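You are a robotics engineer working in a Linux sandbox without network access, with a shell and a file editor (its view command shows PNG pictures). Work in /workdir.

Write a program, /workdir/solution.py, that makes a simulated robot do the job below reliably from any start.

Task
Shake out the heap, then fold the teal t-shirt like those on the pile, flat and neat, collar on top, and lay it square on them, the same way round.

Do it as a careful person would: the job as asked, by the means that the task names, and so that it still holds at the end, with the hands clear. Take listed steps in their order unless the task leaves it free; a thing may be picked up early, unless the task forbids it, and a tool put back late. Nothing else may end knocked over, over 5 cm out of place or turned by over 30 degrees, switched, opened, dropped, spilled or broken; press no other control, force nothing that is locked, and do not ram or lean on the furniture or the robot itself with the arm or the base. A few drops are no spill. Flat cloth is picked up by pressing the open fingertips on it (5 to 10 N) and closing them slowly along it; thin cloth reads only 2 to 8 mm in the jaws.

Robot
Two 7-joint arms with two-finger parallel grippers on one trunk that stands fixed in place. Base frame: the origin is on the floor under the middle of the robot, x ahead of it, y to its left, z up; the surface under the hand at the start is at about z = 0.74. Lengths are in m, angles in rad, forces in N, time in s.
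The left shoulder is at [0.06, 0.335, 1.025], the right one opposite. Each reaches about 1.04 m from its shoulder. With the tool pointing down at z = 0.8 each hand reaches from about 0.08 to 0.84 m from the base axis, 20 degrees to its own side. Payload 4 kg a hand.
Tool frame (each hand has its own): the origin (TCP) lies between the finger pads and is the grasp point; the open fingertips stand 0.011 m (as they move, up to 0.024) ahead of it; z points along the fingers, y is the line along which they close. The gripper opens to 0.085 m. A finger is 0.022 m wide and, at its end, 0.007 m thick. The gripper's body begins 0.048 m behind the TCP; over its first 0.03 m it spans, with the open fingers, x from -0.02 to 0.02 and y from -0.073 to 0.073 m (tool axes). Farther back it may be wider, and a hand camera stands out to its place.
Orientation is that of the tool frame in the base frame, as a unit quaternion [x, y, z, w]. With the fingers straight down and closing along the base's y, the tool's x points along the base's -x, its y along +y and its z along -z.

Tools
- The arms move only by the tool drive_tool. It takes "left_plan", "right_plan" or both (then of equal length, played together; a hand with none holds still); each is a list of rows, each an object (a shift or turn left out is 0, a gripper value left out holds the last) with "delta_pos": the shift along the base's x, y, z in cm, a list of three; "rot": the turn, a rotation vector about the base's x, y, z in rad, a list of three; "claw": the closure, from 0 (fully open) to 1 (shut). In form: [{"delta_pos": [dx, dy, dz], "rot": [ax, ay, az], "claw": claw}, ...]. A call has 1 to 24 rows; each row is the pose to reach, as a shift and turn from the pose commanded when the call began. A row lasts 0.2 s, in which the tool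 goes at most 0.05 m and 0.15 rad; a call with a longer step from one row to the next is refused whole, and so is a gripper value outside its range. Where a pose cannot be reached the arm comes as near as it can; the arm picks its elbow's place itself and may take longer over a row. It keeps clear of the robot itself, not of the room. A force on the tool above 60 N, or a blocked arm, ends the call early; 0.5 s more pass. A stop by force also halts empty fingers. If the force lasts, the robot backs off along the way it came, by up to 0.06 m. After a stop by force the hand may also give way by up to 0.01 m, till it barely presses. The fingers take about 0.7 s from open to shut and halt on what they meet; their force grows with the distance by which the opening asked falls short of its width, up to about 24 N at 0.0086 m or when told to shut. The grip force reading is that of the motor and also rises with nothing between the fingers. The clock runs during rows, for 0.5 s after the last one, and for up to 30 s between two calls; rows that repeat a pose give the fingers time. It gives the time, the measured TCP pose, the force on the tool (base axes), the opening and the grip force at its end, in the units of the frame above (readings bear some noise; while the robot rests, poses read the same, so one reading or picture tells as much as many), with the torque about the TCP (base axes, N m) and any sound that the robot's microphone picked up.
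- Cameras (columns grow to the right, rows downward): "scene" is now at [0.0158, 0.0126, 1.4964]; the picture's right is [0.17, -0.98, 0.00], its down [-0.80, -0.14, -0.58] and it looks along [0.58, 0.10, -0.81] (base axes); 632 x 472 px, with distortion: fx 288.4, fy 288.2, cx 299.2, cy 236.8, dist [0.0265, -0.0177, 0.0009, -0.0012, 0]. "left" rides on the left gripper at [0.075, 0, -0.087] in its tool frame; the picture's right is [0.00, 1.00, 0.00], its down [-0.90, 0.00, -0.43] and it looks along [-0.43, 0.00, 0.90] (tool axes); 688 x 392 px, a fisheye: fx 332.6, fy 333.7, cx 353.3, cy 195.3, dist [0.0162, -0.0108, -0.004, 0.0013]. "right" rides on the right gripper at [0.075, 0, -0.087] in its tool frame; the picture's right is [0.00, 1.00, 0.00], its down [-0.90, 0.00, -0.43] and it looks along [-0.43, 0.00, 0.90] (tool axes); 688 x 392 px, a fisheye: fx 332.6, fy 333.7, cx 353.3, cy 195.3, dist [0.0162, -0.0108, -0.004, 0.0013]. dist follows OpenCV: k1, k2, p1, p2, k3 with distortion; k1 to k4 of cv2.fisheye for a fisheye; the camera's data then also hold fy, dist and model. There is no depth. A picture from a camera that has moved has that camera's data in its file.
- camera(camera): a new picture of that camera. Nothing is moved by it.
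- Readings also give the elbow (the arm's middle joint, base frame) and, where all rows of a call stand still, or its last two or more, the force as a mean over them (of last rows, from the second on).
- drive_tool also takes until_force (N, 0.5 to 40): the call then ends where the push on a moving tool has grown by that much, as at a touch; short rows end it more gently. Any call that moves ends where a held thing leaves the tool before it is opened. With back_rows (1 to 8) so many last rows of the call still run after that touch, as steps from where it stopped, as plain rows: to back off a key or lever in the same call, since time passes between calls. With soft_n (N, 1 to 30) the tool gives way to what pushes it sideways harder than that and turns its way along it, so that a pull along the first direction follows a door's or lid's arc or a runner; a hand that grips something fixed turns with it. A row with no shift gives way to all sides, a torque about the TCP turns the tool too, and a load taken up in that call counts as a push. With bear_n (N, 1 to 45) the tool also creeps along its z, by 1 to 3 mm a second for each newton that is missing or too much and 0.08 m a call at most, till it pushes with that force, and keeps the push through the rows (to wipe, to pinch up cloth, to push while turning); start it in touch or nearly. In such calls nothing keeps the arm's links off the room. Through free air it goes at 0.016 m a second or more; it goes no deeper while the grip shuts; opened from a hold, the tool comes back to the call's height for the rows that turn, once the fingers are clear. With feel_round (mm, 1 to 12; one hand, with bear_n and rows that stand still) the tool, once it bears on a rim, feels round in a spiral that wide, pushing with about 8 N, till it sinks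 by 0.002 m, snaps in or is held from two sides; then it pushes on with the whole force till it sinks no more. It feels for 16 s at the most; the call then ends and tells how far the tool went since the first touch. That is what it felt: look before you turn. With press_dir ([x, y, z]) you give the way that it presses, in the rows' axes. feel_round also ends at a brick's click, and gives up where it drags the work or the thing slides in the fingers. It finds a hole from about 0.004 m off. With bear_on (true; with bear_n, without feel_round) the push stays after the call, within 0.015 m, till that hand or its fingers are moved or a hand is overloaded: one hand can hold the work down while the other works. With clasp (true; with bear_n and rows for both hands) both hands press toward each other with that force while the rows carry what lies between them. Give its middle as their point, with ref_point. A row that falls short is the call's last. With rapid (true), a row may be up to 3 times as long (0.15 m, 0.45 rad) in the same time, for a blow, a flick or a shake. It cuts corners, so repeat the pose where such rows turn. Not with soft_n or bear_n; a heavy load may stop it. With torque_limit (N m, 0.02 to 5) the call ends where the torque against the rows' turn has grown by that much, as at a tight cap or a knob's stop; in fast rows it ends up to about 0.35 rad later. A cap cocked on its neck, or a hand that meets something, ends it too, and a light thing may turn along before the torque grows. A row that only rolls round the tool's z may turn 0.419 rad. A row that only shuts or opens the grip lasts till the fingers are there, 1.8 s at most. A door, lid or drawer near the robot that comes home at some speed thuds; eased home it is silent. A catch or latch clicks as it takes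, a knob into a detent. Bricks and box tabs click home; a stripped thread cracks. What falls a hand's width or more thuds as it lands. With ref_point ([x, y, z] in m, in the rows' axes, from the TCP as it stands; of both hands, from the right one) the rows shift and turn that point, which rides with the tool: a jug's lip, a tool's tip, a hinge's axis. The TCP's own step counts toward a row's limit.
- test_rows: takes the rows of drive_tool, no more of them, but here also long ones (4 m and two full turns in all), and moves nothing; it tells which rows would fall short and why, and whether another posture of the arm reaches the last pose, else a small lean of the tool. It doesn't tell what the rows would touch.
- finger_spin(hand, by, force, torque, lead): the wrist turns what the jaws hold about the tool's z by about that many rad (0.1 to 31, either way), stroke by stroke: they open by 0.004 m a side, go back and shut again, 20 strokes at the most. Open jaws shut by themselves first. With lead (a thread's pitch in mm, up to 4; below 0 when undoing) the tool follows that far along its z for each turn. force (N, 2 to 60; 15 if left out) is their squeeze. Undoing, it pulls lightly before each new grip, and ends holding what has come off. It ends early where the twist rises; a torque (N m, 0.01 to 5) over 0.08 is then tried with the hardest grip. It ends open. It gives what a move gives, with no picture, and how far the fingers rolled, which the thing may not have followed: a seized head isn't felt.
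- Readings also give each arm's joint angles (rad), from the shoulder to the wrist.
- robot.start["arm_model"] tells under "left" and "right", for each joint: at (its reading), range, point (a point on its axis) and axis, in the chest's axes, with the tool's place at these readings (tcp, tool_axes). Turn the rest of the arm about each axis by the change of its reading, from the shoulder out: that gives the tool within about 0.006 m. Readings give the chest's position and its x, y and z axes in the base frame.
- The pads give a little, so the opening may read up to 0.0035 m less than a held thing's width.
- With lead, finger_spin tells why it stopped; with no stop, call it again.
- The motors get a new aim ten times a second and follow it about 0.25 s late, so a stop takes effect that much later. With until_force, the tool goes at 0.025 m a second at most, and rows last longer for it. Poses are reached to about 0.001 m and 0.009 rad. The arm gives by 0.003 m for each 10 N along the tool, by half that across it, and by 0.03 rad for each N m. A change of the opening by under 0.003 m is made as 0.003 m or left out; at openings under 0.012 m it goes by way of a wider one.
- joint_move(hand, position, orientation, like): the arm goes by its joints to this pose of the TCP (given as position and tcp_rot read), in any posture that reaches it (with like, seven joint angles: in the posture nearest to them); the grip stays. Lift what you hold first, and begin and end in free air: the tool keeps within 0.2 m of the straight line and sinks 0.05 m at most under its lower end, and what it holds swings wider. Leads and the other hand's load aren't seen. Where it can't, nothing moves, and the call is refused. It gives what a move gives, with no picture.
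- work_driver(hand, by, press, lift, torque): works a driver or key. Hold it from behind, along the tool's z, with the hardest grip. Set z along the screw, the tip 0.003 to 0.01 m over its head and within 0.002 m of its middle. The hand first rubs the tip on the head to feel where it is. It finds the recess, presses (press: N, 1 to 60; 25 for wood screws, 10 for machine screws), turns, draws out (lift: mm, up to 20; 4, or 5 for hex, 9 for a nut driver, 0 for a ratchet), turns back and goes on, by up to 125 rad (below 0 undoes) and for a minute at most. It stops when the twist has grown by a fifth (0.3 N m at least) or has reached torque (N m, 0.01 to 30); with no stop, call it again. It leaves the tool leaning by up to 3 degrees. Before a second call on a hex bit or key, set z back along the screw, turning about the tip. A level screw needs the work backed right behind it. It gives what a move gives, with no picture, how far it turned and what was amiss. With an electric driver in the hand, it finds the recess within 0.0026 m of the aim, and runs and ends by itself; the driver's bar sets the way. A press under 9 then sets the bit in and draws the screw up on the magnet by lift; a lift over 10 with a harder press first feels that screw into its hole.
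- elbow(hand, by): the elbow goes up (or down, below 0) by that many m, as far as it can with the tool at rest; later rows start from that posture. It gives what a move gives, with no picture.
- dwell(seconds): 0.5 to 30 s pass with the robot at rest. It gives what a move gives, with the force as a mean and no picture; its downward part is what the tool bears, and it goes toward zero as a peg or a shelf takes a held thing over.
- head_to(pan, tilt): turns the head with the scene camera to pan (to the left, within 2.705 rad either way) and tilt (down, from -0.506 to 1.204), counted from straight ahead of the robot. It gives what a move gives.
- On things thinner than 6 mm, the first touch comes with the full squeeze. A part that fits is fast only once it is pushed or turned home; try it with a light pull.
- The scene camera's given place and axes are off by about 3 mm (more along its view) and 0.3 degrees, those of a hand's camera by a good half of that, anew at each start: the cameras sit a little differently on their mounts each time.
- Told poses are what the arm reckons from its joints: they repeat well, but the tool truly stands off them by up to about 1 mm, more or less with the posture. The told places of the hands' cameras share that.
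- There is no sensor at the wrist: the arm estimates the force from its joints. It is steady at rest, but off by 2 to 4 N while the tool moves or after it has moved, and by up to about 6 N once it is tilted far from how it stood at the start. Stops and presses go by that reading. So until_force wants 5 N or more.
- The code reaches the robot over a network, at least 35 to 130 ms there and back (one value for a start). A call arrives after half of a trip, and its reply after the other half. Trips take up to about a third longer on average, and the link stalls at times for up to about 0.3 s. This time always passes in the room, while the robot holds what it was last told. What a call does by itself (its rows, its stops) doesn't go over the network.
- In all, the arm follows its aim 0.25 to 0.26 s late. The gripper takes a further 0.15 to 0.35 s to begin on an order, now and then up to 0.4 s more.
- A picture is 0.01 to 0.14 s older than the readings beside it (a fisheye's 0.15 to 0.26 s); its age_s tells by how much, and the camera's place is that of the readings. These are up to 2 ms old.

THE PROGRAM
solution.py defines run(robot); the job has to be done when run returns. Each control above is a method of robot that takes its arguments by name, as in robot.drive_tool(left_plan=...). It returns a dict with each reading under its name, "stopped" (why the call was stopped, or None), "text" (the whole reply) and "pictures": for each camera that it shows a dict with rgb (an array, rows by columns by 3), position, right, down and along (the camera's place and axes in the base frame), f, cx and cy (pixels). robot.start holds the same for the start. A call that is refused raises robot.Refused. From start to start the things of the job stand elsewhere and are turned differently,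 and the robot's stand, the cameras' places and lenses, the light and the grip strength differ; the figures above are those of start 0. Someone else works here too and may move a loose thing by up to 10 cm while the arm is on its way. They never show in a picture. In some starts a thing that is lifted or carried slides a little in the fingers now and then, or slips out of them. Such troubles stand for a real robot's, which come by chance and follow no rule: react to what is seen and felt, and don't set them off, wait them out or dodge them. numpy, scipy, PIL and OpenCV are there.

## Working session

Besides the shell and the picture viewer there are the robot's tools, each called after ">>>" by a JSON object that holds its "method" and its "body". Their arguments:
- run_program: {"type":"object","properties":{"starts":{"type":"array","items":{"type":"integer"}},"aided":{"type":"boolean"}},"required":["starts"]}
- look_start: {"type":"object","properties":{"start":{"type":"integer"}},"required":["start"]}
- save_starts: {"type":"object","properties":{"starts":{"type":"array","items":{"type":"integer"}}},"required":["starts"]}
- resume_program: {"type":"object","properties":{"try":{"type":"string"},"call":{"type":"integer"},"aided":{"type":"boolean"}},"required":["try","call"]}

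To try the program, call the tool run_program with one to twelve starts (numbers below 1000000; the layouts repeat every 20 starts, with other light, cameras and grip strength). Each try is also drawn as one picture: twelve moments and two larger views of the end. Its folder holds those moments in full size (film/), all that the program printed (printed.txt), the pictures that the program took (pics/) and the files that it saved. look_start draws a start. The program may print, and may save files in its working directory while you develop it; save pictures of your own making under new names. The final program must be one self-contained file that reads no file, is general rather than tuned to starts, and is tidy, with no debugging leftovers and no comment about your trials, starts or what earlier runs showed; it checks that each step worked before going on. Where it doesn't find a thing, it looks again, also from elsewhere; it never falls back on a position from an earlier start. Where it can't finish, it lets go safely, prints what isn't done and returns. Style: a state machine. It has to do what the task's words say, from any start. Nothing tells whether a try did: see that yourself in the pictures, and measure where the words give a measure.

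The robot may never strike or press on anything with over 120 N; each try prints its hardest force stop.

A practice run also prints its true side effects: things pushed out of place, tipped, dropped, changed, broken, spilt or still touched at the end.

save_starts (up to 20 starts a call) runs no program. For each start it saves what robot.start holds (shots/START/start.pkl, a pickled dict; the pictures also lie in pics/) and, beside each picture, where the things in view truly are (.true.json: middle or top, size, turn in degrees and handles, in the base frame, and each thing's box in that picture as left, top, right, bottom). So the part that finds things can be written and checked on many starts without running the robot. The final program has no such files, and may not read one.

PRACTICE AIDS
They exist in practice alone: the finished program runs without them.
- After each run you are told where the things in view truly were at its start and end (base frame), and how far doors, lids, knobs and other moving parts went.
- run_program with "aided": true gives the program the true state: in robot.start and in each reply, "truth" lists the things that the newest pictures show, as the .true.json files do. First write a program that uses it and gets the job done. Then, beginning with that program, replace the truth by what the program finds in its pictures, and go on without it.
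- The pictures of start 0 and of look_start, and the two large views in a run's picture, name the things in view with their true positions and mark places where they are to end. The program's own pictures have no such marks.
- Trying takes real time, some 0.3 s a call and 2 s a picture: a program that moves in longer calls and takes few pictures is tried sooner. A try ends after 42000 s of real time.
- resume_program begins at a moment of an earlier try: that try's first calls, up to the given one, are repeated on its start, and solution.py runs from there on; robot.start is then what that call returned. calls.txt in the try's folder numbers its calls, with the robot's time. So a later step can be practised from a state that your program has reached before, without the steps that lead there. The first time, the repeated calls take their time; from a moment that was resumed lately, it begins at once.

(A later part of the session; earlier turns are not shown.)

View /workdir/pics/a.png

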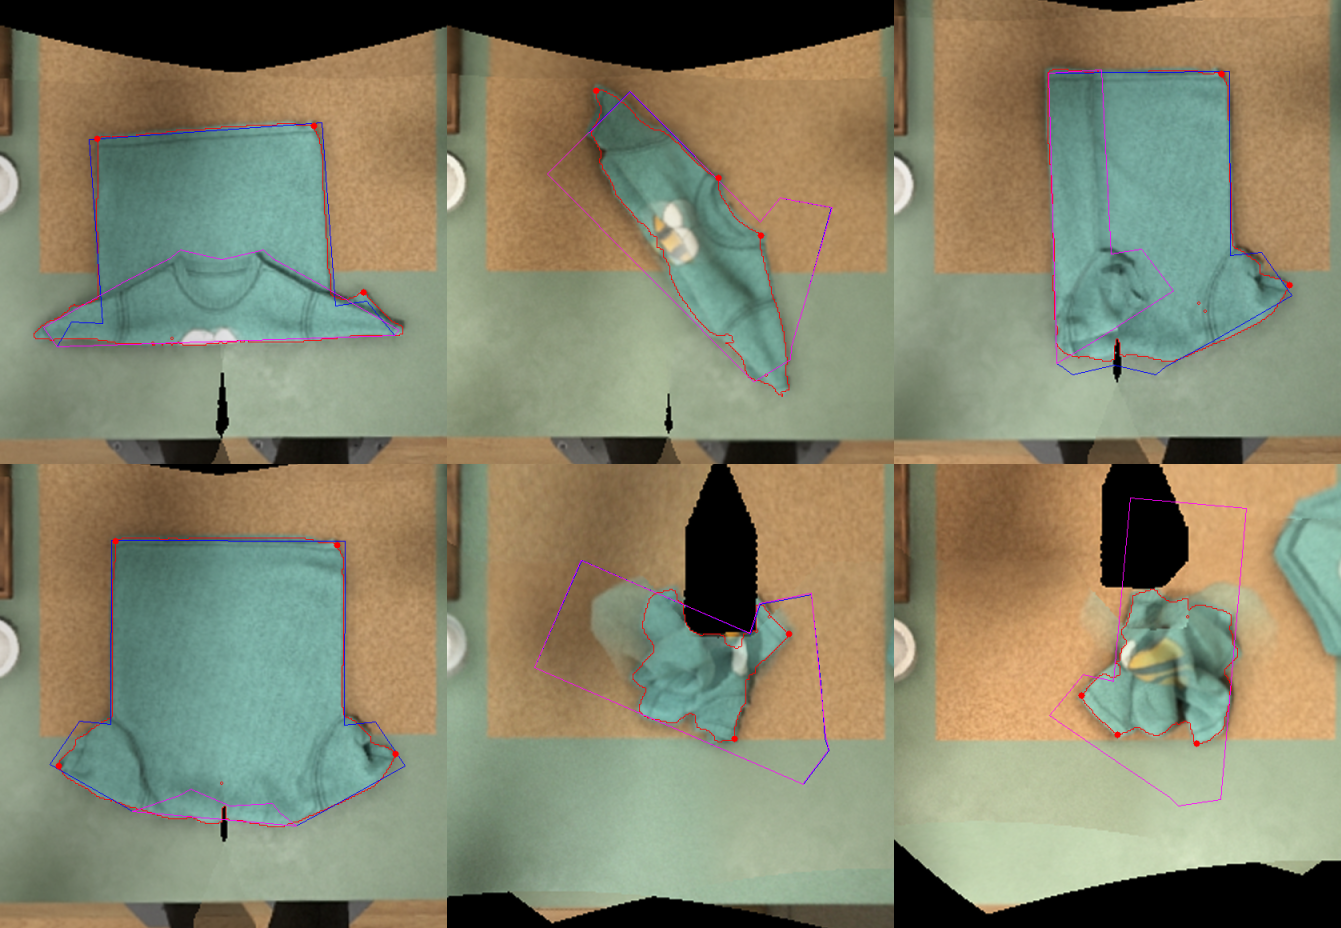

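```bash
cd /workdir && ls -la . dev src runs && cat src/00_head.py src/10_view.py src/20_shirt.py
```

```text
.:
total 40
drwxr-xr-x  8 agent agent 4096 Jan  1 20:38 .
drwxr-xr-x 22 root  root  4096 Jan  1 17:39 ..
drwxr-xr-x  2 agent agent 4096 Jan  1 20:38 dev
drwxr-xr-x  2 agent agent 4096 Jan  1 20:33 pics
drwxr-xr-x 10 agent agent 4096 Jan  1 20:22 runs
drwxr-xr-x 22 agent agent 4096 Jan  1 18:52 shots
-rw-r--r--  1 agent agent 8060 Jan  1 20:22 solution.py
drwxr-xr-x  2 agent agent 4096 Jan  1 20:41 src
drwxr-xr-x  3 agent agent 4096 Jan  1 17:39 start0

dev:
total 56
drwxr-xr-x 2 agent agent 4096 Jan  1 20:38 .
drwxr-xr-x 8 agent agent 4096 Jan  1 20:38 ..
-rw-r--r-- 1 agent agent 5307 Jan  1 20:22 base.py
-rw-r--r-- 1 agent agent 2563 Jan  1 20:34 clear.py
-rw-r--r-- 1 agent agent  671 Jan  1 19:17 e1.py
-rw-r--r-- 1 agent agent 2428 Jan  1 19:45 e2.py
-rw-r--r-- 1 agent agent 1764 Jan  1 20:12 e3.py
-rw-r--r-- 1 agent agent 1145 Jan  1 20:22 e4.py
-rw-r--r-- 1 agent agent 1793 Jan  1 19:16 geo.py
-rw-r--r-- 1 agent agent 1608 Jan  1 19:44 kin.py
-rw-r--r-- 1 agent agent 2202 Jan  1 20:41 lib.py
-rw-r--r-- 1 agent agent  795 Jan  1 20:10 sheet.py
-rw-r--r-- 1 agent agent  798 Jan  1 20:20 top.py

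runs:
total 40
drwxr-xr-x 10 agent agent 4096 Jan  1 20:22 .
drwxr-xr-x  8 agent agent 4096 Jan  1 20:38 ..
drwxr-xr-x  4 agent agent 4096 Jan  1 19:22 002_start0
drwxr-xr-x  4 agent agent 4096 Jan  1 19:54 003_start0
drwxr-xr-x  4 agent agent 4096 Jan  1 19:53 003_start2
drwxr-xr-x  4 agent agent 4096 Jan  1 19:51 003_start5
drwxr-xr-x  4 agent agent 4096 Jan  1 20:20 004_start1
drwxr-xr-x  4 agent agent 4096 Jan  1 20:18 004_start3
drwxr-xr-x  4 agent agent 4096 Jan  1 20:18 004_start4
drwxr-xr-x  4 agent agent 4096 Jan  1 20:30 005_start1

src:
total 28
drwxr-xr-x 2 agent agent 4096 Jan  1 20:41 .
drwxr-xr-x 8 agent agent 4096 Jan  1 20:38 ..
-rw-r--r-- 1 agent agent  164 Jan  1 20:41 00_head.py
-rw-r--r-- 1 agent agent 7020 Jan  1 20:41 10_view.py
-rw-r--r-- 1 agent agent 7671 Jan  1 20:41 20_shirt.py
import functools
import itertools

import cv2
import numpy as np
from scipy import ndimage, optimize
from scipy.spatial.transform import Rotation

TABLE_Z = 0.741

# ---------------------------------------------------------------- pictures

RES = 0.002                                   # side of a top view's cell
ORIGIN = np.array([0.14, -0.56])              # base x, y of its first cell
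CELLS = (450, 560)
GRID = ORIGIN + RES * np.stack(np.indices(CELLS), -1)
FINGER_BOXES = (((-0.014, 0.015), (0.039, 0.056), (-0.03, 0.015)),
                ((-0.02, 0.023), (0.036, 0.078), (-0.06, -0.022)))


def unit(v):
    v = np.asarray(v, float)
    return v / (np.linalg.norm(v) + 1e-12)


def heading(angle):
    return np.array([np.cos(angle), np.sin(angle)])


def bearing(v):
    return float(np.arctan2(v[1], v[0]))


def wrap(angle):
    return (angle + np.pi) % (2 * np.pi) - np.pi


def axes(angle):
    """Rows: the direction at this angle and the one to its left."""
    return np.array([heading(angle), heading(angle + np.pi / 2)])


def disc(radius):
    n = 2 * int(round(radius / RES)) + 1
    return cv2.getStructuringElement(cv2.MORPH_ELLIPSE, (n, n))


def morph(mask, operation, radius):
    return cv2.morphologyEx(mask.astype(np.uint8), operation, disc(radius)) > 0


def grow(mask, radius):
    return morph(mask, cv2.MORPH_DILATE, radius)


def area(mask):
    return float(mask.sum()) * RES ** 2


def blobs(mask, least):
    """Connected parts of at least this area, the largest first."""
    count, labels, stats, _ = cv2.connectedComponentsWithStats(mask.astype(np.uint8))
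    order = sorted(range(1, count), key=lambda i: -stats[i, 4])
    return [labels == i for i in order if stats[i, 4] * RES ** 2 >= least]


def outline(mask):
    contours, _ = cv2.findContours(mask.astype(np.uint8), cv2.RETR_EXTERNAL, cv2.CHAIN_APPROX_NONE)
    return ORIGIN + RES * max(contours, key=len)[:, 0, ::-1]


def fill(polygon):
    mask = np.zeros(CELLS, np.uint8)
    cv2.fillPoly(mask, [np.round((polygon - ORIGIN)[:, ::-1] / RES * 8).astype(np.int32)], 1, shift=3)
    return mask > 0


def sample(image, points, order=0):
    cells = (np.asarray(points) - ORIGIN) / RES
    return ndimage.map_coordinates(image.astype(np.float32), np.moveaxis(np.atleast_2d(cells), -1, 0), order=order)


def project(picture, points, widest=1.0):
    """Pixels of points given in the base frame."""
    offset = points - picture["position"]
    x, y, z = (offset @ np.asarray(picture[axis]) for axis in ("right", "down", "along"))
    k = picture["dist"]
    if picture["model"] == "fisheye":
        r = np.hypot(x, y) + 1e-12
        angle = np.arctan2(r, z)
        a2 = angle ** 2
        scale = angle * (1 + a2 * (k[0] + a2 * (k[1] + a2 * (k[2] + a2 * k[3])))) / r
        u, v, seen = scale * x, scale * y, angle < widest
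    else:
        a, b = x / np.maximum(z, 1e-3), y / np.maximum(z, 1e-3)
        r2 = a * a + b * b
        scale = 1 + r2 * (k[0] + r2 * (k[1] + r2 * k[4]))
        u = a * scale + 2 * k[2] * a * b + k[3] * (r2 + 2 * a * a)
        v = b * scale + k[2] * (r2 + 2 * b * b) + 2 * k[3] * a * b
        seen = r2 < 2.2
    pixels = np.stack([picture["f"] * u + picture["cx"], picture["fy"] * v + picture["cy"]], -1)
    return np.where(seen[..., None], pixels, -1e4).astype(np.float32)


def clear_of_fingers(picture):
    """The pixels of a hand camera's picture that its own open fingers don't cover."""
    clear = np.ones(picture["rgb"].shape[:2], np.uint8)
    tool = Rotation.from_quat(picture["tool_rot"])
    for side in (-1, 1):
        for box in FINGER_BOXES:
            corners = np.array(list(itertools.product(*box))) * (1, side, 1)
            pixels = project(picture, picture["tool_position"] + tool.apply(corners), widest=2.0)
            cv2.fillConvexPoly(clear, cv2.convexHull(pixels.astype(np.int32)), 0)
    return clear


def chroma(rgb):
    """Green over red, blue over green and brightness, as logarithms."""
    logs = np.log(rgb.astype(np.float32) + 4)
    return np.stack([logs[..., 1] - logs[..., 0], logs[..., 2] - logs[..., 1], logs[..., 1]], -1)


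def table_colour(picture, table_z):
    """The chroma of the green table top in this picture."""
    near = GRID[60:330:3, 50:510:3]
    pixels = project(picture, np.dstack([near, np.full(near.shape[:2], table_z)]))
    rgb = cv2.remap(cv2.blur(picture["rgb"], (3, 3)), pixels, None, cv2.INTER_LINEAR).reshape(-1, 3)
    tones = chroma(rgb[(rgb[:, 1] > 70) & (rgb[:, 1] < 250)])
    green = tones[(tones[:, 0] - tones[:, 1] > 0.19) & (np.abs(tones[:, 0] + tones[:, 1] + 0.05) < 0.22)]
    if len(green) < 200:
        return np.array([0.12, -0.17, np.log(175.0)])
    colour = np.median(green, 0)
    for _ in range(3):
        colour = np.median(green[np.linalg.norm(green[:, :2] - colour[:2], axis=1) < 0.12], 0)
    return colour


def classify(rgb, table):
    """Masks of the shirts' teal, their print's colours and the bare work surface."""
    green, blue, light = np.moveaxis(chroma(cv2.GaussianBlur(rgb, (0, 0), 0.7)) - table, -1, 0)
    orange = (blue < -0.55) & (green < -0.25)
    black = (light < -0.85) & (green < 0.08) & ~orange
    teal = (green + blue > 0.16) & (green > 0.07) & ~black
    white = (blue - 0.6 * green > 0.13) & (green < 0.0) & (green > -0.25) & (light > -0.35)
    bare = (np.abs(blue - 0.6 * green + 0.02) < 0.13) & (green > -0.5) & (green < 0.1) & (light > -0.8)
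    return {"teal": teal, "orange": orange, "black": black, "white": white, "bare": bare & ~teal}


class View:
    """One hand camera's picture laid out on a level plane."""

    def __init__(self, picture, table_z, z):
        pixels = project(picture, np.dstack([GRID, np.full(CELLS, z)]))
        self.rgb = cv2.remap(picture["rgb"], pixels, None, cv2.INTER_LINEAR)
        clear = clear_of_fingers(picture)
        self.seen = morph(cv2.remap(clear, pixels, None, cv2.INTER_NEAREST), cv2.MORPH_ERODE, 0.004)
        self.eye = np.asarray(picture["position"], float)
        self.masks = {name: mask & self.seen
                      for name, mask in classify(self.rgb, table_colour(picture, table_z)).items()}
        teal = morph(self.masks["teal"], cv2.MORPH_OPEN, 0.002)
        marks = morph(self.masks["orange"] | self.masks["black"] | self.masks["white"], cv2.MORPH_CLOSE, 0.004)
        hull = np.zeros(CELLS, bool)
        for part in blobs(morph(teal, cv2.MORPH_CLOSE, 0.004), 0.002):
            hull |= fill(cv2.convexHull(outline(part).astype(np.float32))[:, 0])
        cloth = morph(teal | (marks & grow(hull, 0.004)), cv2.MORPH_CLOSE, 0.003)
        self.cloth = morph(ndimage.binary_fill_holes(cloth), cv2.MORPH_OPEN, 0.003)


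class Sight:
    """What several views agree on."""

    def __init__(self, pictures, table_z, z):
        self.pictures = pictures
        self.views = [View(picture, table_z, z) for picture in pictures]
        self.seen = np.any([view.seen for view in self.views], 0)
        self.cloth = self.seen & np.all([view.cloth | ~view.seen for view in self.views], 0)
        self.loose = np.any([view.cloth for view in self.views], 0)

    def mask(self, name):
        return np.any([view.masks[name] for view in self.views], 0)


# ---------------------------------------------------------------- the shirt's shape
# Shirt coordinates: u from the collar toward the hem, v across.

LENGTH, HALF_BODY = 0.378, 0.146
HALF_OUTLINE = np.array([(0.012, 0.0), (0.0, 0.052), (0.010, 0.064), (0.043, 0.125), (0.098, 0.222),
                         (0.152, 0.185), (0.148, HALF_BODY), (LENGTH, HALF_BODY)])
PATTERN = np.vstack([HALF_OUTLINE, HALF_OUTLINE[:0:-1] * (1, -1)])
MIDDLE = np.array([0.19, 0.0])
HEM_CORNERS = np.array([(LENGTH, HALF_BODY), (LENGTH, -HALF_BODY)])
SLEEVE_TIPS = np.array([(0.098, 0.222), (0.098, -0.222)])


def clip(polygon, normal, offset):
    """The part of a polygon on the near side of a line."""
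    depth = polygon @ normal - offset
    points = []
    for i in range(len(polygon)):
        if depth[i - 1] * depth[i] < 0:
            points.append(polygon[i - 1] + (polygon[i] - polygon[i - 1]) * depth[i - 1] / (depth[i - 1] - depth[i]))
        if depth[i] <= 0:
            points.append(polygon[i])
    return np.array(points).reshape(-1, 2)


class Lie:
    """The pattern lying on the table, folded over along one line at most."""

    def __init__(self, x, y, angle, crease_angle=0.0, crease_offset=1.0):
        self.values = np.array([x, y, angle, crease_angle, crease_offset])
        self.normal = heading(crease_angle)
        self.offset = crease_offset + MIDDLE @ self.normal
        self.angle, self.match = angle, 0.0

    def place(self, points):
        """Where points of the pattern lie."""
        points = np.asarray(points, float)
        beyond = np.maximum(points @ self.normal - self.offset, 0)
        return self.values[:2] + (points - 2 * beyond[..., None] * self.normal - MIDDLE) @ axes(self.angle)

    def layers(self):
        parts = clip(PATTERN, self.normal, self.offset), clip(PATTERN, -self.normal, -self.offset)
        return [self.place(part) for part in parts if len(part) > 2]

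    def exposed(self, point):
        """Whether this point of the pattern has no other part on or under it."""
        beyond = point @ self.normal - self.offset
        twin = point - 2 * beyond * self.normal
        inside = cv2.pointPolygonTest(PATTERN.astype(np.float32), tuple(float(c) for c in twin), True)
        return abs(beyond) > 0.025 and inside < -0.02


def raster(polygons, centre, step, size):
    image = np.zeros((size, size), np.uint8)
    for polygon in polygons:
        cells = (polygon - centre) / step + (size - 1) / 2
        cv2.fillPoly(image, [np.round(cells[:, ::-1] * 16).astype(np.int32)], 1, shift=4)
    return image


def polar(image):
    """An image unrolled about its centroid, with rings weighted by their length, and that centroid."""
    centroid = np.argwhere(image).mean(0)
    rings = np.arange(0.5, 0.45 * len(image))
    turns = np.arange(90) * 2 * np.pi / 90
    cells = centroid[:, None, None] + heading(turns)[:, :, None] * rings
    return ndimage.map_coordinates(image.astype(np.float32), cells, order=1) * np.sqrt(rings), centroid


@functools.lru_cache(None)
def folded_patterns():
    """Creases all over the pattern, each with its unrolled silhouette and centroid."""
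    creases, spectra, centroids = [], [], []
    for angle in np.radians(np.arange(0, 181, 6)):
        for offset in np.arange(0, ((PATTERN - MIDDLE) @ heading(angle)).max() + 0.012, 0.012):
            rings, centroid = polar(raster(Lie(0, 0, 0, angle, offset).layers(), 0, 0.01, 71))
            for side in (1, -1):
                creases.append((side * angle, offset))
                spectra.append(np.fft.rfft(np.roll(rings[::-1], 1, 0) if side < 0 else rings, axis=0))
                centroids.append((centroid - 35) * 0.01 * (1, side))
    return creases, np.array(spectra, np.complex64), np.array(centroids)


def window(mask, step, size):
    centre = GRID[mask].mean(0)
    points = centre + step * (np.stack(np.indices((size, size)), -1) - (size - 1) / 2)
    return centre, (sample(mask, points, 1) > 0.5).astype(np.uint8)


def refine(mask, lie, free=5):
    """The lie near the given one that covers the mask best, varying its first so many values."""
    centre, image = window(mask, 0.003, 230)
    steps = np.array([0.012, 0.012, 0.06, 0.08, 0.012])[:free]

    def miss(change):
        values = lie.values + np.r_[change, np.zeros(5 - free)]
        model = raster(Lie(*values).layers(), centre, 0.003, 230)
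        return cv2.countNonZero(model ^ image) / cv2.countNonZero(model | image)

    best = optimize.minimize(miss, np.zeros(free), method="Nelder-Mead", options={
        "initial_simplex": np.vstack([np.zeros(free), np.diag(steps)]), "xatol": 1e-3, "fatol": 5e-4, "maxfev": 200})
    found = Lie(*(lie.values + np.r_[best.x, np.zeros(5 - free)]))
    found.match = 1 - best.fun
    return found


def recognise(mask):
    """The lie that explains a silhouette best."""
    creases, spectra, centroids = folded_patterns()
    centre, image = window(mask, 0.01, 71)
    spectrum = np.fft.rfft(polar(image)[0], axis=0)
    common = np.fft.irfft(np.einsum("kr,nkr->nk", spectrum, spectra.conj()), axis=1)
    own = np.fft.irfft((np.abs(spectra) ** 2).sum(2), axis=1)[:, :1]
    scores = 2 * common - own
    starts = []
    for flat in np.argsort(-scores, axis=None)[:3000]:
        index, turn = np.unravel_index(flat, scores.shape)
        angle = turn * 2 * np.pi / 90
        lie = Lie(*(centre - centroids[index] @ axes(angle)), angle, *creases[index])
        marks = lie.place(np.vstack([HEM_CORNERS, SLEEVE_TIPS]))
        if all(np.abs(marks - other).max() > 0.05 for _, other in starts):
            starts.append((lie, marks))
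        if len(starts) == 8:
            break
    return max((refine(mask, lie) for lie, _ in starts), key=lambda lie: lie.match)


def corners(mask):
    """The pointed places of a silhouette: position, outward direction and sharpness (0 to 1)."""
    line = ndimage.gaussian_filter1d(outline(mask), 1.0, axis=0, mode="wrap")
    ahead, behind = np.roll(line, -9, 0) - line, np.roll(line, 9, 0) - line
    ahead, behind = (arm / (np.linalg.norm(arm, axis=1, keepdims=True) + 1e-9) for arm in (ahead, behind))
    inward = (ahead + behind) / 2
    sharp = np.linalg.norm(inward, axis=1) * (sample(mask, line + 0.012 * inward) > 0)
    peaks = (sharp == ndimage.maximum_filter1d(sharp, 17, mode="wrap")) & (sharp > 0.35)
    return [(line[i], -unit(inward[i]), sharp[i]) for i in np.flatnonzero(peaks)]


def flat_tips(sight, mask):
    """Corners of the cloth that two views put at the same place: those lie on the table."""
    near = grow(mask, 0.006)
    found = [(index, *corner) for index, view in enumerate(sight.views)
             for part in blobs(view.cloth, 0.004) if (part & mask).any()
             for corner in corners(part)
             if sample(near, corner[0])[0] and not sample(grow(~view.seen, 0.008), corner[0])[0]]
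    tips = []
    for _, point, outward, _ in sorted(found, key=lambda corner: -corner[3]):
        same = [c for c in found if np.linalg.norm(c[1] - point) < 0.009 and c[2] @ outward > 0.7]
        if len({c[0] for c in same}) > 1 and all(np.linalg.norm(point - tip[0]) > 0.02 for tip in tips):
            tips.append((np.mean([c[1] for c in same], 0), unit(np.mean([c[2] for c in same], 0)),
                         np.mean([c[3] for c in same])))
    return tips


def snap(mask, point, outward, radius=0.035):
    """The place near a point where the silhouette reaches farthest in a direction, or None."""
    line = outline(mask)
    line = line[np.linalg.norm(line - point, axis=1) < radius]
    if len(line) < 5:
        return None
    reach = line @ outward
    return line[reach > reach.max() - 0.002].mean(0)
```

```bash
cd /workdir && cat dev/base.py dev/kin.py dev/clear.py dev/lib.py dev/e4.py
```

```text
import numpy as np, cv2, time, json, os
from scipy.spatial.transform import Rotation as Rot
np.set_printoptions(precision=3, suppress=True, linewidth=200)
T0 = time.time()
HANDS = ('left', 'right'); TIP = 0.024; ZT = 0.741
def tcp(r): return r[:3] - TIP * orient(*r[3:6]).apply([0, 0, 1])
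def log(*a):
    with open('log.txt', 'a') as f: print(*a, file=f)
def orient(phi, lx=0.0, ly=0.0):
    return Rot.from_rotvec([ly, -lx, 0]) * Rot.from_euler('z', phi) * Rot.from_quat([1, 0, 0, 0])
def pose6(p, quat):
    R = Rot.from_quat(quat); z = R.apply([0, 0, 1]); a = np.arccos(np.clip(-z[2], -1, 1)); n = np.hypot(z[0], z[1]) + 1e-12
    lx, ly = a * z[0] / n, a * z[1] / n
    x = (Rot.from_rotvec([ly, -lx, 0]).inv() * R).apply([1, 0, 0])
    return np.array([*(np.array(p) + TIP * z), np.arctan2(x[1], x[0]), lx, ly])
def W(x=None, y=None, z=None, phi=None, lx=None, ly=None, c=None):
    return np.array([np.nan if v is None else v for v in (x, y, z, phi, lx, ly, c)], float)
class Bot:
    def __init__(s, robot):
        s.r = robot; s.last = robot.start; s.cmd = {}; s.sync(); s.truth = None; s.note(robot.start, 'start')
    def sync(s):
        for h in HANDS:
            c = s.cmd[h][6] if h in s.cmd else (1.0 if s.last[h + '_gripper_force'] > 8 else 1 - s.last[h + '_opening'] / 0.085)
            s.cmd[h] = np.r_[pose6(s.last[h + '_position'], s.last[h + '_tcp_rot']), np.clip(c, 0, 1)]
    def pos(s, h): return np.array(s.last[h + '_position'])
    def tr(s, rep):
        for t in rep.get('truth', []) or []:
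            if isinstance(t, dict) and t['name'].startswith('teal'):
                s.truth = t; log('    truth', t['own_corners'], 'neck', t['neck'], 'top', t['top_z'], 'open', t['lies_open'])
    def note(s, rep, tag=''):
        s.last = rep
        log('%s t=%.1f' % (tag, rep['time']), *['%s p%s F%s o%.4f g%.0f ey%.2f' % (h[0], np.array(rep[h+'_position']), np.round(rep[h+'_force'], 1), rep[h+'_opening'], rep[h+'_gripper_force'], rep[h+'_elbow'][1]) for h in HANDS], 'real %.0f' % (time.time() - T0), (rep['stopped'] or '')[:90])
        for l in rep['text'].split('\n'):
            if any(k in l for k in ('short', 'leant', 'sound', 'heard', 'left the')): log('   !!', l[:200])
        if tag == 'start': s.tr(rep)
        return rep
    def path(s, ways, step=0.044, turn=0.14, hold=0, tag='', **kw):
        hands = list(ways); n = len(ways[hands[0]])
        cur = {h: s.cmd[h].copy() for h in hands}; rows = {h: [] for h in hands}
        for i in range(n):
            tg = {h: np.where(np.isnan(ways[h][i]), cur[h], ways[h][i]) for h in hands}; m = 1
            for h in hands:
                d = tg[h] - cur[h]
                m = max(m, int(np.ceil(np.linalg.norm(d[:3]) / step - 1e-6)), int(np.ceil((np.linalg.norm(d[3:6])) / turn - 1e-6)))
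            for h in hands:
                rows[h] += [cur[h] + (tg[h] - cur[h]) * k / m for k in range(1, m + 1)]; cur[h] = tg[h]
        for h in hands: rows[h] += [rows[h][-1]] * hold
        for a in range(0, len(rows[hands[0]]), 24):
            plans = {}
            for h in hands:
                b = s.cmd[h]; Rb = orient(*b[3:6]).inv()
                plans[h + '_plan'] = [{'delta_pos': [float(v) for v in (tcp(r) - tcp(b)) * 100], 'rot': [float(v) for v in (orient(*r[3:6]) * Rb).as_rotvec()], 'claw': float(np.clip(r[6], 0, 1))} for r in rows[h][a:a + 24]]
            rep = s.note(s.r.drive_tool(**plans, **kw), tag)
            for h in hands:
                s.cmd[h] = rows[h][a:a + 24][-1].copy()
                if rep['stopped'] or 'bear_n' in kw or np.linalg.norm(tcp(s.cmd[h]) - s.pos(h)) > 0.012:
                    s.cmd[h][:6] = pose6(rep[h + '_position'], rep[h + '_tcp_rot'])
            if rep['stopped']: break
        return rep
    def go(s, h, *w, **kw): return s.path({h: list(w)}, **kw)
    def both(s, l, r, **kw): return s.path({'left': l if isinstance(l, list) else [l], 'right': r if isinstance(r, list) else [r]}, **kw)
    def pic(s, cam):
        rep = s.r.camera(camera=cam); s.tr(rep)
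        return rep['pictures'][cam]
    def setup(b):
        for h, y, sg, ey in (('left', 0.2, 1, 0.31), ('right', -0.2, -1, -0.29)):
            arm = Arm(b.r.start, h)
            q = np.array([0.3, 0.29, 0.0, 1.67, 0.0, 1.18, -0.3]); p = np.array([0.45, y, 1.05])
            q, e = arm.ik(q, p, orient(0).as_matrix(), ey)
            b.note(b.r.joint_move(hand=h, position=list(p), orientation=list(orient(0).as_quat()), like=list(q)), 'jm')
        b.sync()
    def pinch(b, pts, phis, w=0.045, over=0.81, z=ZT + 0.008, n=5, shift=None, force=7):
        c = 1 - w / 0.085
        b.path({h: [W(p[0], p[1], over, phis[h], 0, 0, c), W(z=z)] for h, p in pts.items()}, tag='above')
        b.path({h: [W()] for h in pts}, hold=2, tag='touch', bear_n=force)
        shift = shift or {h: np.zeros(2) for h in pts}
        b.path({h: [W(*(b.cmd[h][:2] + np.array(shift[h]) * k / n), c=c + (1 - c) * k / n) for k in range(1, n + 1)] for h in pts}, tag='pinch', bear_n=force)
    def look(b, x=0.53, y=0.08):
        b.both(W(x - 0.04, y + 0.15, 1.10, 0, 0.35, 0, 0), W(x - 0.04, y - 0.15, 1.10, 0, 0.35, 0, 0), hold=1, tag='look')
        return b.pic('left'), b.pic('right')
def startno():
    import re
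    log(os.getcwd())
    return int(re.search(r'start(\d+)', os.getcwd()).group(1))
import numpy as np
from scipy.spatial.transform import Rotation as Rot
class Arm:
    def __init__(s, start, hand):
        m = start['arm_model'][hand]
        s.at = np.array(m['at']); s.lim = np.array(m['range']); s.pt = np.array(m['point']) + np.array(start['chest position'])
        s.ax = np.array(m['axis']); s.ax /= np.linalg.norm(s.ax, axis=1)[:, None]
        s.tcp = np.array(m['tcp']) + np.array(start['chest position']); s.R0 = np.array(m['tool_axes']).T
    def fk(s, q):
        R = np.eye(3); t = np.zeros(3); P = []; A = []
        for i in range(7):
            p = R @ s.pt[i] + t; a = R @ s.ax[i]; P.append(p); A.append(a)
            Q = Rot.from_rotvec(a * (q[i] - s.at[i])).as_matrix()
            R = Q @ R; t = Q @ (t - p) + p
        return R @ s.tcp + t, R @ s.R0, np.array(P), np.array(A)
    def jac(s, q):
        p, R, P, A = s.fk(q)
        return np.vstack([np.cross(A, p - P).T, A.T]), p, R, P
    def ik(s, q, pos, rot, elbow_y=None, it=60):
        q = np.array(q, float)
        for _ in range(it):
            J, p, R, P = s.jac(q)
            e = np.r_[pos - p, Rot.from_matrix(rot @ R.T).as_rotvec()]
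            if elbow_y is not None:
                A = J[3:].T
                row = np.r_[np.cross(A[:3], P[3] - P[:3])[:, 1], np.zeros(4)]
                J = np.vstack([J, row]); e = np.r_[e, elbow_y - P[3][1]]
            d = J.T @ np.linalg.solve(J @ J.T + 1e-4 * np.eye(len(e)), e)
            q = np.clip(q + d * min(1, 0.3 / (np.abs(d).max() + 1e-9)), s.lim[:, 0], s.lim[:, 1])
            if np.abs(e).max() < 1e-4: break
        return q, np.abs(e).max()
import sys,pickle; sys.path.insert(0,'/workdir/dev')
from kin import *
from base import orient,tcp,ZT
np.set_printoptions(precision=2,suppress=True,linewidth=160)
s=pickle.load(open('/workdir/shots/0/start.pkl','rb'))
A={h:Arm(s,h) for h in ('left','right')}
SH={'left':np.array([0.06,0.335,1.025]),'right':np.array([0.06,-0.335,1.025])}
def solve(h,r,sw=0.0):
    # elbow in the vertical plane (sw=0) or swung outward
    R=orient(*r[3:6]); w=r[:3]-0.333*R.apply([0,0,1]); d=w-SH[h]; D=np.linalg.norm(d)
    if D>0.733: return None
    a=(0.4208**2-0.3144**2+D*D)/(2*D); hgt=np.sqrt(max(0.4208**2-a*a,0)); u=d/D
    up=np.array([0,0,1.])-u[2]*u; up/=np.linalg.norm(up); side=np.cross(up,u)*(1 if h=='left' else -1)
    e=SH[h]+a*u+hgt*(np.cos(sw)*up+np.sin(sw)*side)
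    f=(w-e)/0.3144; j6=np.arccos(f@R.apply([0,0,1]))
    t=tcp(r); cam=t+R.apply([0.07,0,-0.11])
    caps=[(SH[h],e,0.055),(e,w,0.05),(w,t+R.apply([0,0,-0.09]),0.048),(cam+R.apply([0,0.03,0]),cam-R.apply([0,0.03,0]),0.03),(t+R.apply([0,0,-0.09]),r[:3],0.02)]
    return caps,D,j6
def dist(c1,c2):
    t=np.linspace(0,1,15)[:,None]; best=9
    for a,b,r in c1:
        for c,d,q in c2:
            best=min(best,np.linalg.norm((a+t*(b-a))[:,None]-(c+t*(d-c))[None],axis=2).min()-r-q)
    return best
def fit(h,r):
    r=np.array(r,float)
    for _ in range(100):
        w=r[:3]-0.333*orient(*r[3:6]).apply([0,0,1])
        if np.linalg.norm(w-SH[h])<0.715: break
        d=(w-SH[h])[:2]; r[4:6]+=0.02*d/np.linalg.norm(d)
    return r
if __name__=='__main__':
    for nm,l,r in (('ok',[0.692,0.215,0.749,0,0,0],[0.425,0.272,0.749,0,0,0]),('blocked',[0.427,-0.103,0.82,0,0,0],[0.688,-0.063,0.81,0,0,0])):
        print(nm,dist(solve('left',np.array(l))[0],solve('right',np.array(r))[0]))
    for beta,c in ((0,(0.49,0.07)),(-15,(0.48,0.10)),(-25,(0.47,0.12)),(15,(0.48,0.08)),(25,(0.46,0.10))):
        b=np.radians(beta); d=np.array([np.cos(b),np.sin(b)]); n=np.array([-d[1],d[0]])
        for sg in (1,-1):
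            for far in ('left','right'):
                near='left' if far=='right' else 'right'; out=[]
                for t in (0,0.5,1):
                    ph=np.array(c)+0.175*d+sg*(0.14-0.085*t)*n; ps=np.array(c)-0.09*d+sg*(0.21-0.22*t)*n
                    ln=sg*0.3*t*n
                    rf=fit(far,[*ph,ZT+0.1*(t==0)+0.04,b,*ln]); rn=fit(near,[*ps,ZT+0.1*(t<1),b,*ln])
                    out.append('%.2f(lean %.2f %.2f)'%(dist(solve(far,rf)[0],solve(near,rn)[0]),np.linalg.norm(rf[4:6]-ln),np.linalg.norm(rn[4:6]-ln)))
                print(beta,'flap',sg,'far',far,*out)
import sys,glob; sys.path.insert(0,'/workdir/dev')
from geo import load_pic,save
for _f in sorted(glob.glob('/workdir/src/[0-7]*.py')): exec(compile(open(_f).read(),_f,'exec'))
np.set_printoptions(precision=3,suppress=True,linewidth=180)
def show(rgb,masks=(),polys=(),pts=(),box=(0.22,0.88,-0.45,0.42),sc=1.0,text=''):
    im=cv2.resize(rgb,None,fx=2,fy=2,interpolation=cv2.INTER_CUBIC)
    cols=[(255,0,0),(0,0,255),(255,0,255),(255,255,0),(0,0,0),(255,255,255)]
    px=lambda P:np.round((np.asarray(P)-ORIGIN)[...,::-1]/RES*2+0.5).astype(np.int32)
    for k,m in enumerate(masks):
        c,_=cv2.findContours(cv2.resize(m.astype(np.uint8),None,fx=2,fy=2,interpolation=cv2.INTER_NEAREST),cv2.RETR_LIST,cv2.CHAIN_APPROX_NONE); cv2.drawContours(im,c,-1,cols[k%6],1)
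    for k,p in enumerate(polys):
        if len(p): cv2.polylines(im,[px(p)],True,cols[(k+len(masks))%6],1)
    for p in pts: cv2.circle(im,tuple(int(v) for v in px(p)),4,(255,0,0),-1)
    a=px([box[0],box[2]]); b=px([box[1],box[3]])
    im=np.ascontiguousarray(im[a[1]:b[1],a[0]:b[0]][::-1,::-1])
    if sc!=1: im=cv2.resize(im,None,fx=sc,fy=sc,interpolation=cv2.INTER_AREA if sc<1 else cv2.INTER_CUBIC)
    for k,t in enumerate(text.split('\n')): cv2.putText(im,t,(3,13+14*k),0,0.42,(255,255,255),3); cv2.putText(im,t,(3,13+14*k),0,0.42,(0,0,0),1)
    return im
def sheet(ims,cols,out='/workdir/pics/a.png'):
    H=max(i.shape[0] for i in ims); W=max(i.shape[1] for i in ims)
    S=np.zeros((H*((len(ims)+cols-1)//cols),W*cols,3),np.uint8)
    for k,im in enumerate(ims): S[k//cols*H:k//cols*H+im.shape[0],k%cols*W:k%cols*W+im.shape[1]]=im
    save(out,S)
def blend(s):
    w=np.array([v.seen*(1e-3+np.exp(-np.linalg.norm(GRID-v.eye[:2],axis=-1)**2/0.01)) for v in s.views])[...,None]
    return ((w*np.array([v.rgb for v in s.views])).sum(0)/(w.sum(0)+1e-9)).astype(np.uint8)

_lp=load_pic
def load_pic(f):
    p=_lp(f)
    if p['model']=='fisheye' and 'tool_rot' not in p:
        C=np.array([p['right'],p['down'],p['along']]).T; T=np.array([[0,1,0],[-0.9018,0,-0.4321],[-0.4321,0,0.9018]]).T
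        R=Rotation.from_matrix(C@T.T); p['tool_rot']=R.as_quat(); p['tool_position']=p['position']-R.apply([0.075,0,-0.087])
    return p
H2 = np.pi / 2
def side_fold(b, sg, yc, hem, slv, lean=0.6, f=0.088):
    far, near = ('left', 'right') if sg > 0 else ('right', 'left')
    b.path({far: [W(0.66, yc + sg * 0.16, 0.95, 0, 0, 0)], near: [W(0.40, yc - sg * 0.05, 0.95, 0, 0, 0)]})
    b.pinch({far: hem, near: slv}, {far: 0, near: 0}, w=0.04)
    b.pic(far); b.pic(near); b.pic('scene')
    ways = {}
    for h in (far, near):
        p = b.cmd[h]; e = sg * (p[1] - yc); end = 2 * f - (e - 0.008) + 0.007
        ways[h] = [W(p[0], yc + sg * (e + (end - e) * (1 - np.cos(t)) / 2), ZT + 0.012 * t / np.pi + 0.004 + 0.45 * (e - end) * np.sin(t), 0, 0, sg * lean * t / np.pi) for t in np.linspace(0, np.pi, 11)[1:]]
    b.path(ways, tag='fold', hold=1)
    b.pic(far); b.pic(near); b.pic('scene')
    b.path({h: [W(c=0.75), W(y=b.cmd[h][1] - sg * 0.02, z=ZT + 0.03), W(z=0.86, ly=0)] for h in ways}, tag='release')
    b.path({far: [W(z=0.95)], near: [W(0.40, yc - sg * 0.15, 0.95)]})
    b.look()
def run(robot):
    b = Bot(robot); log(os.getcwd())
    b.look()
    side_fold(b, 1, 0.075, [0.692, 0.215], [0.425, 0.272])
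    side_fold(b, -1, 0.075, [0.687, -0.064], [0.43, -0.122])
```

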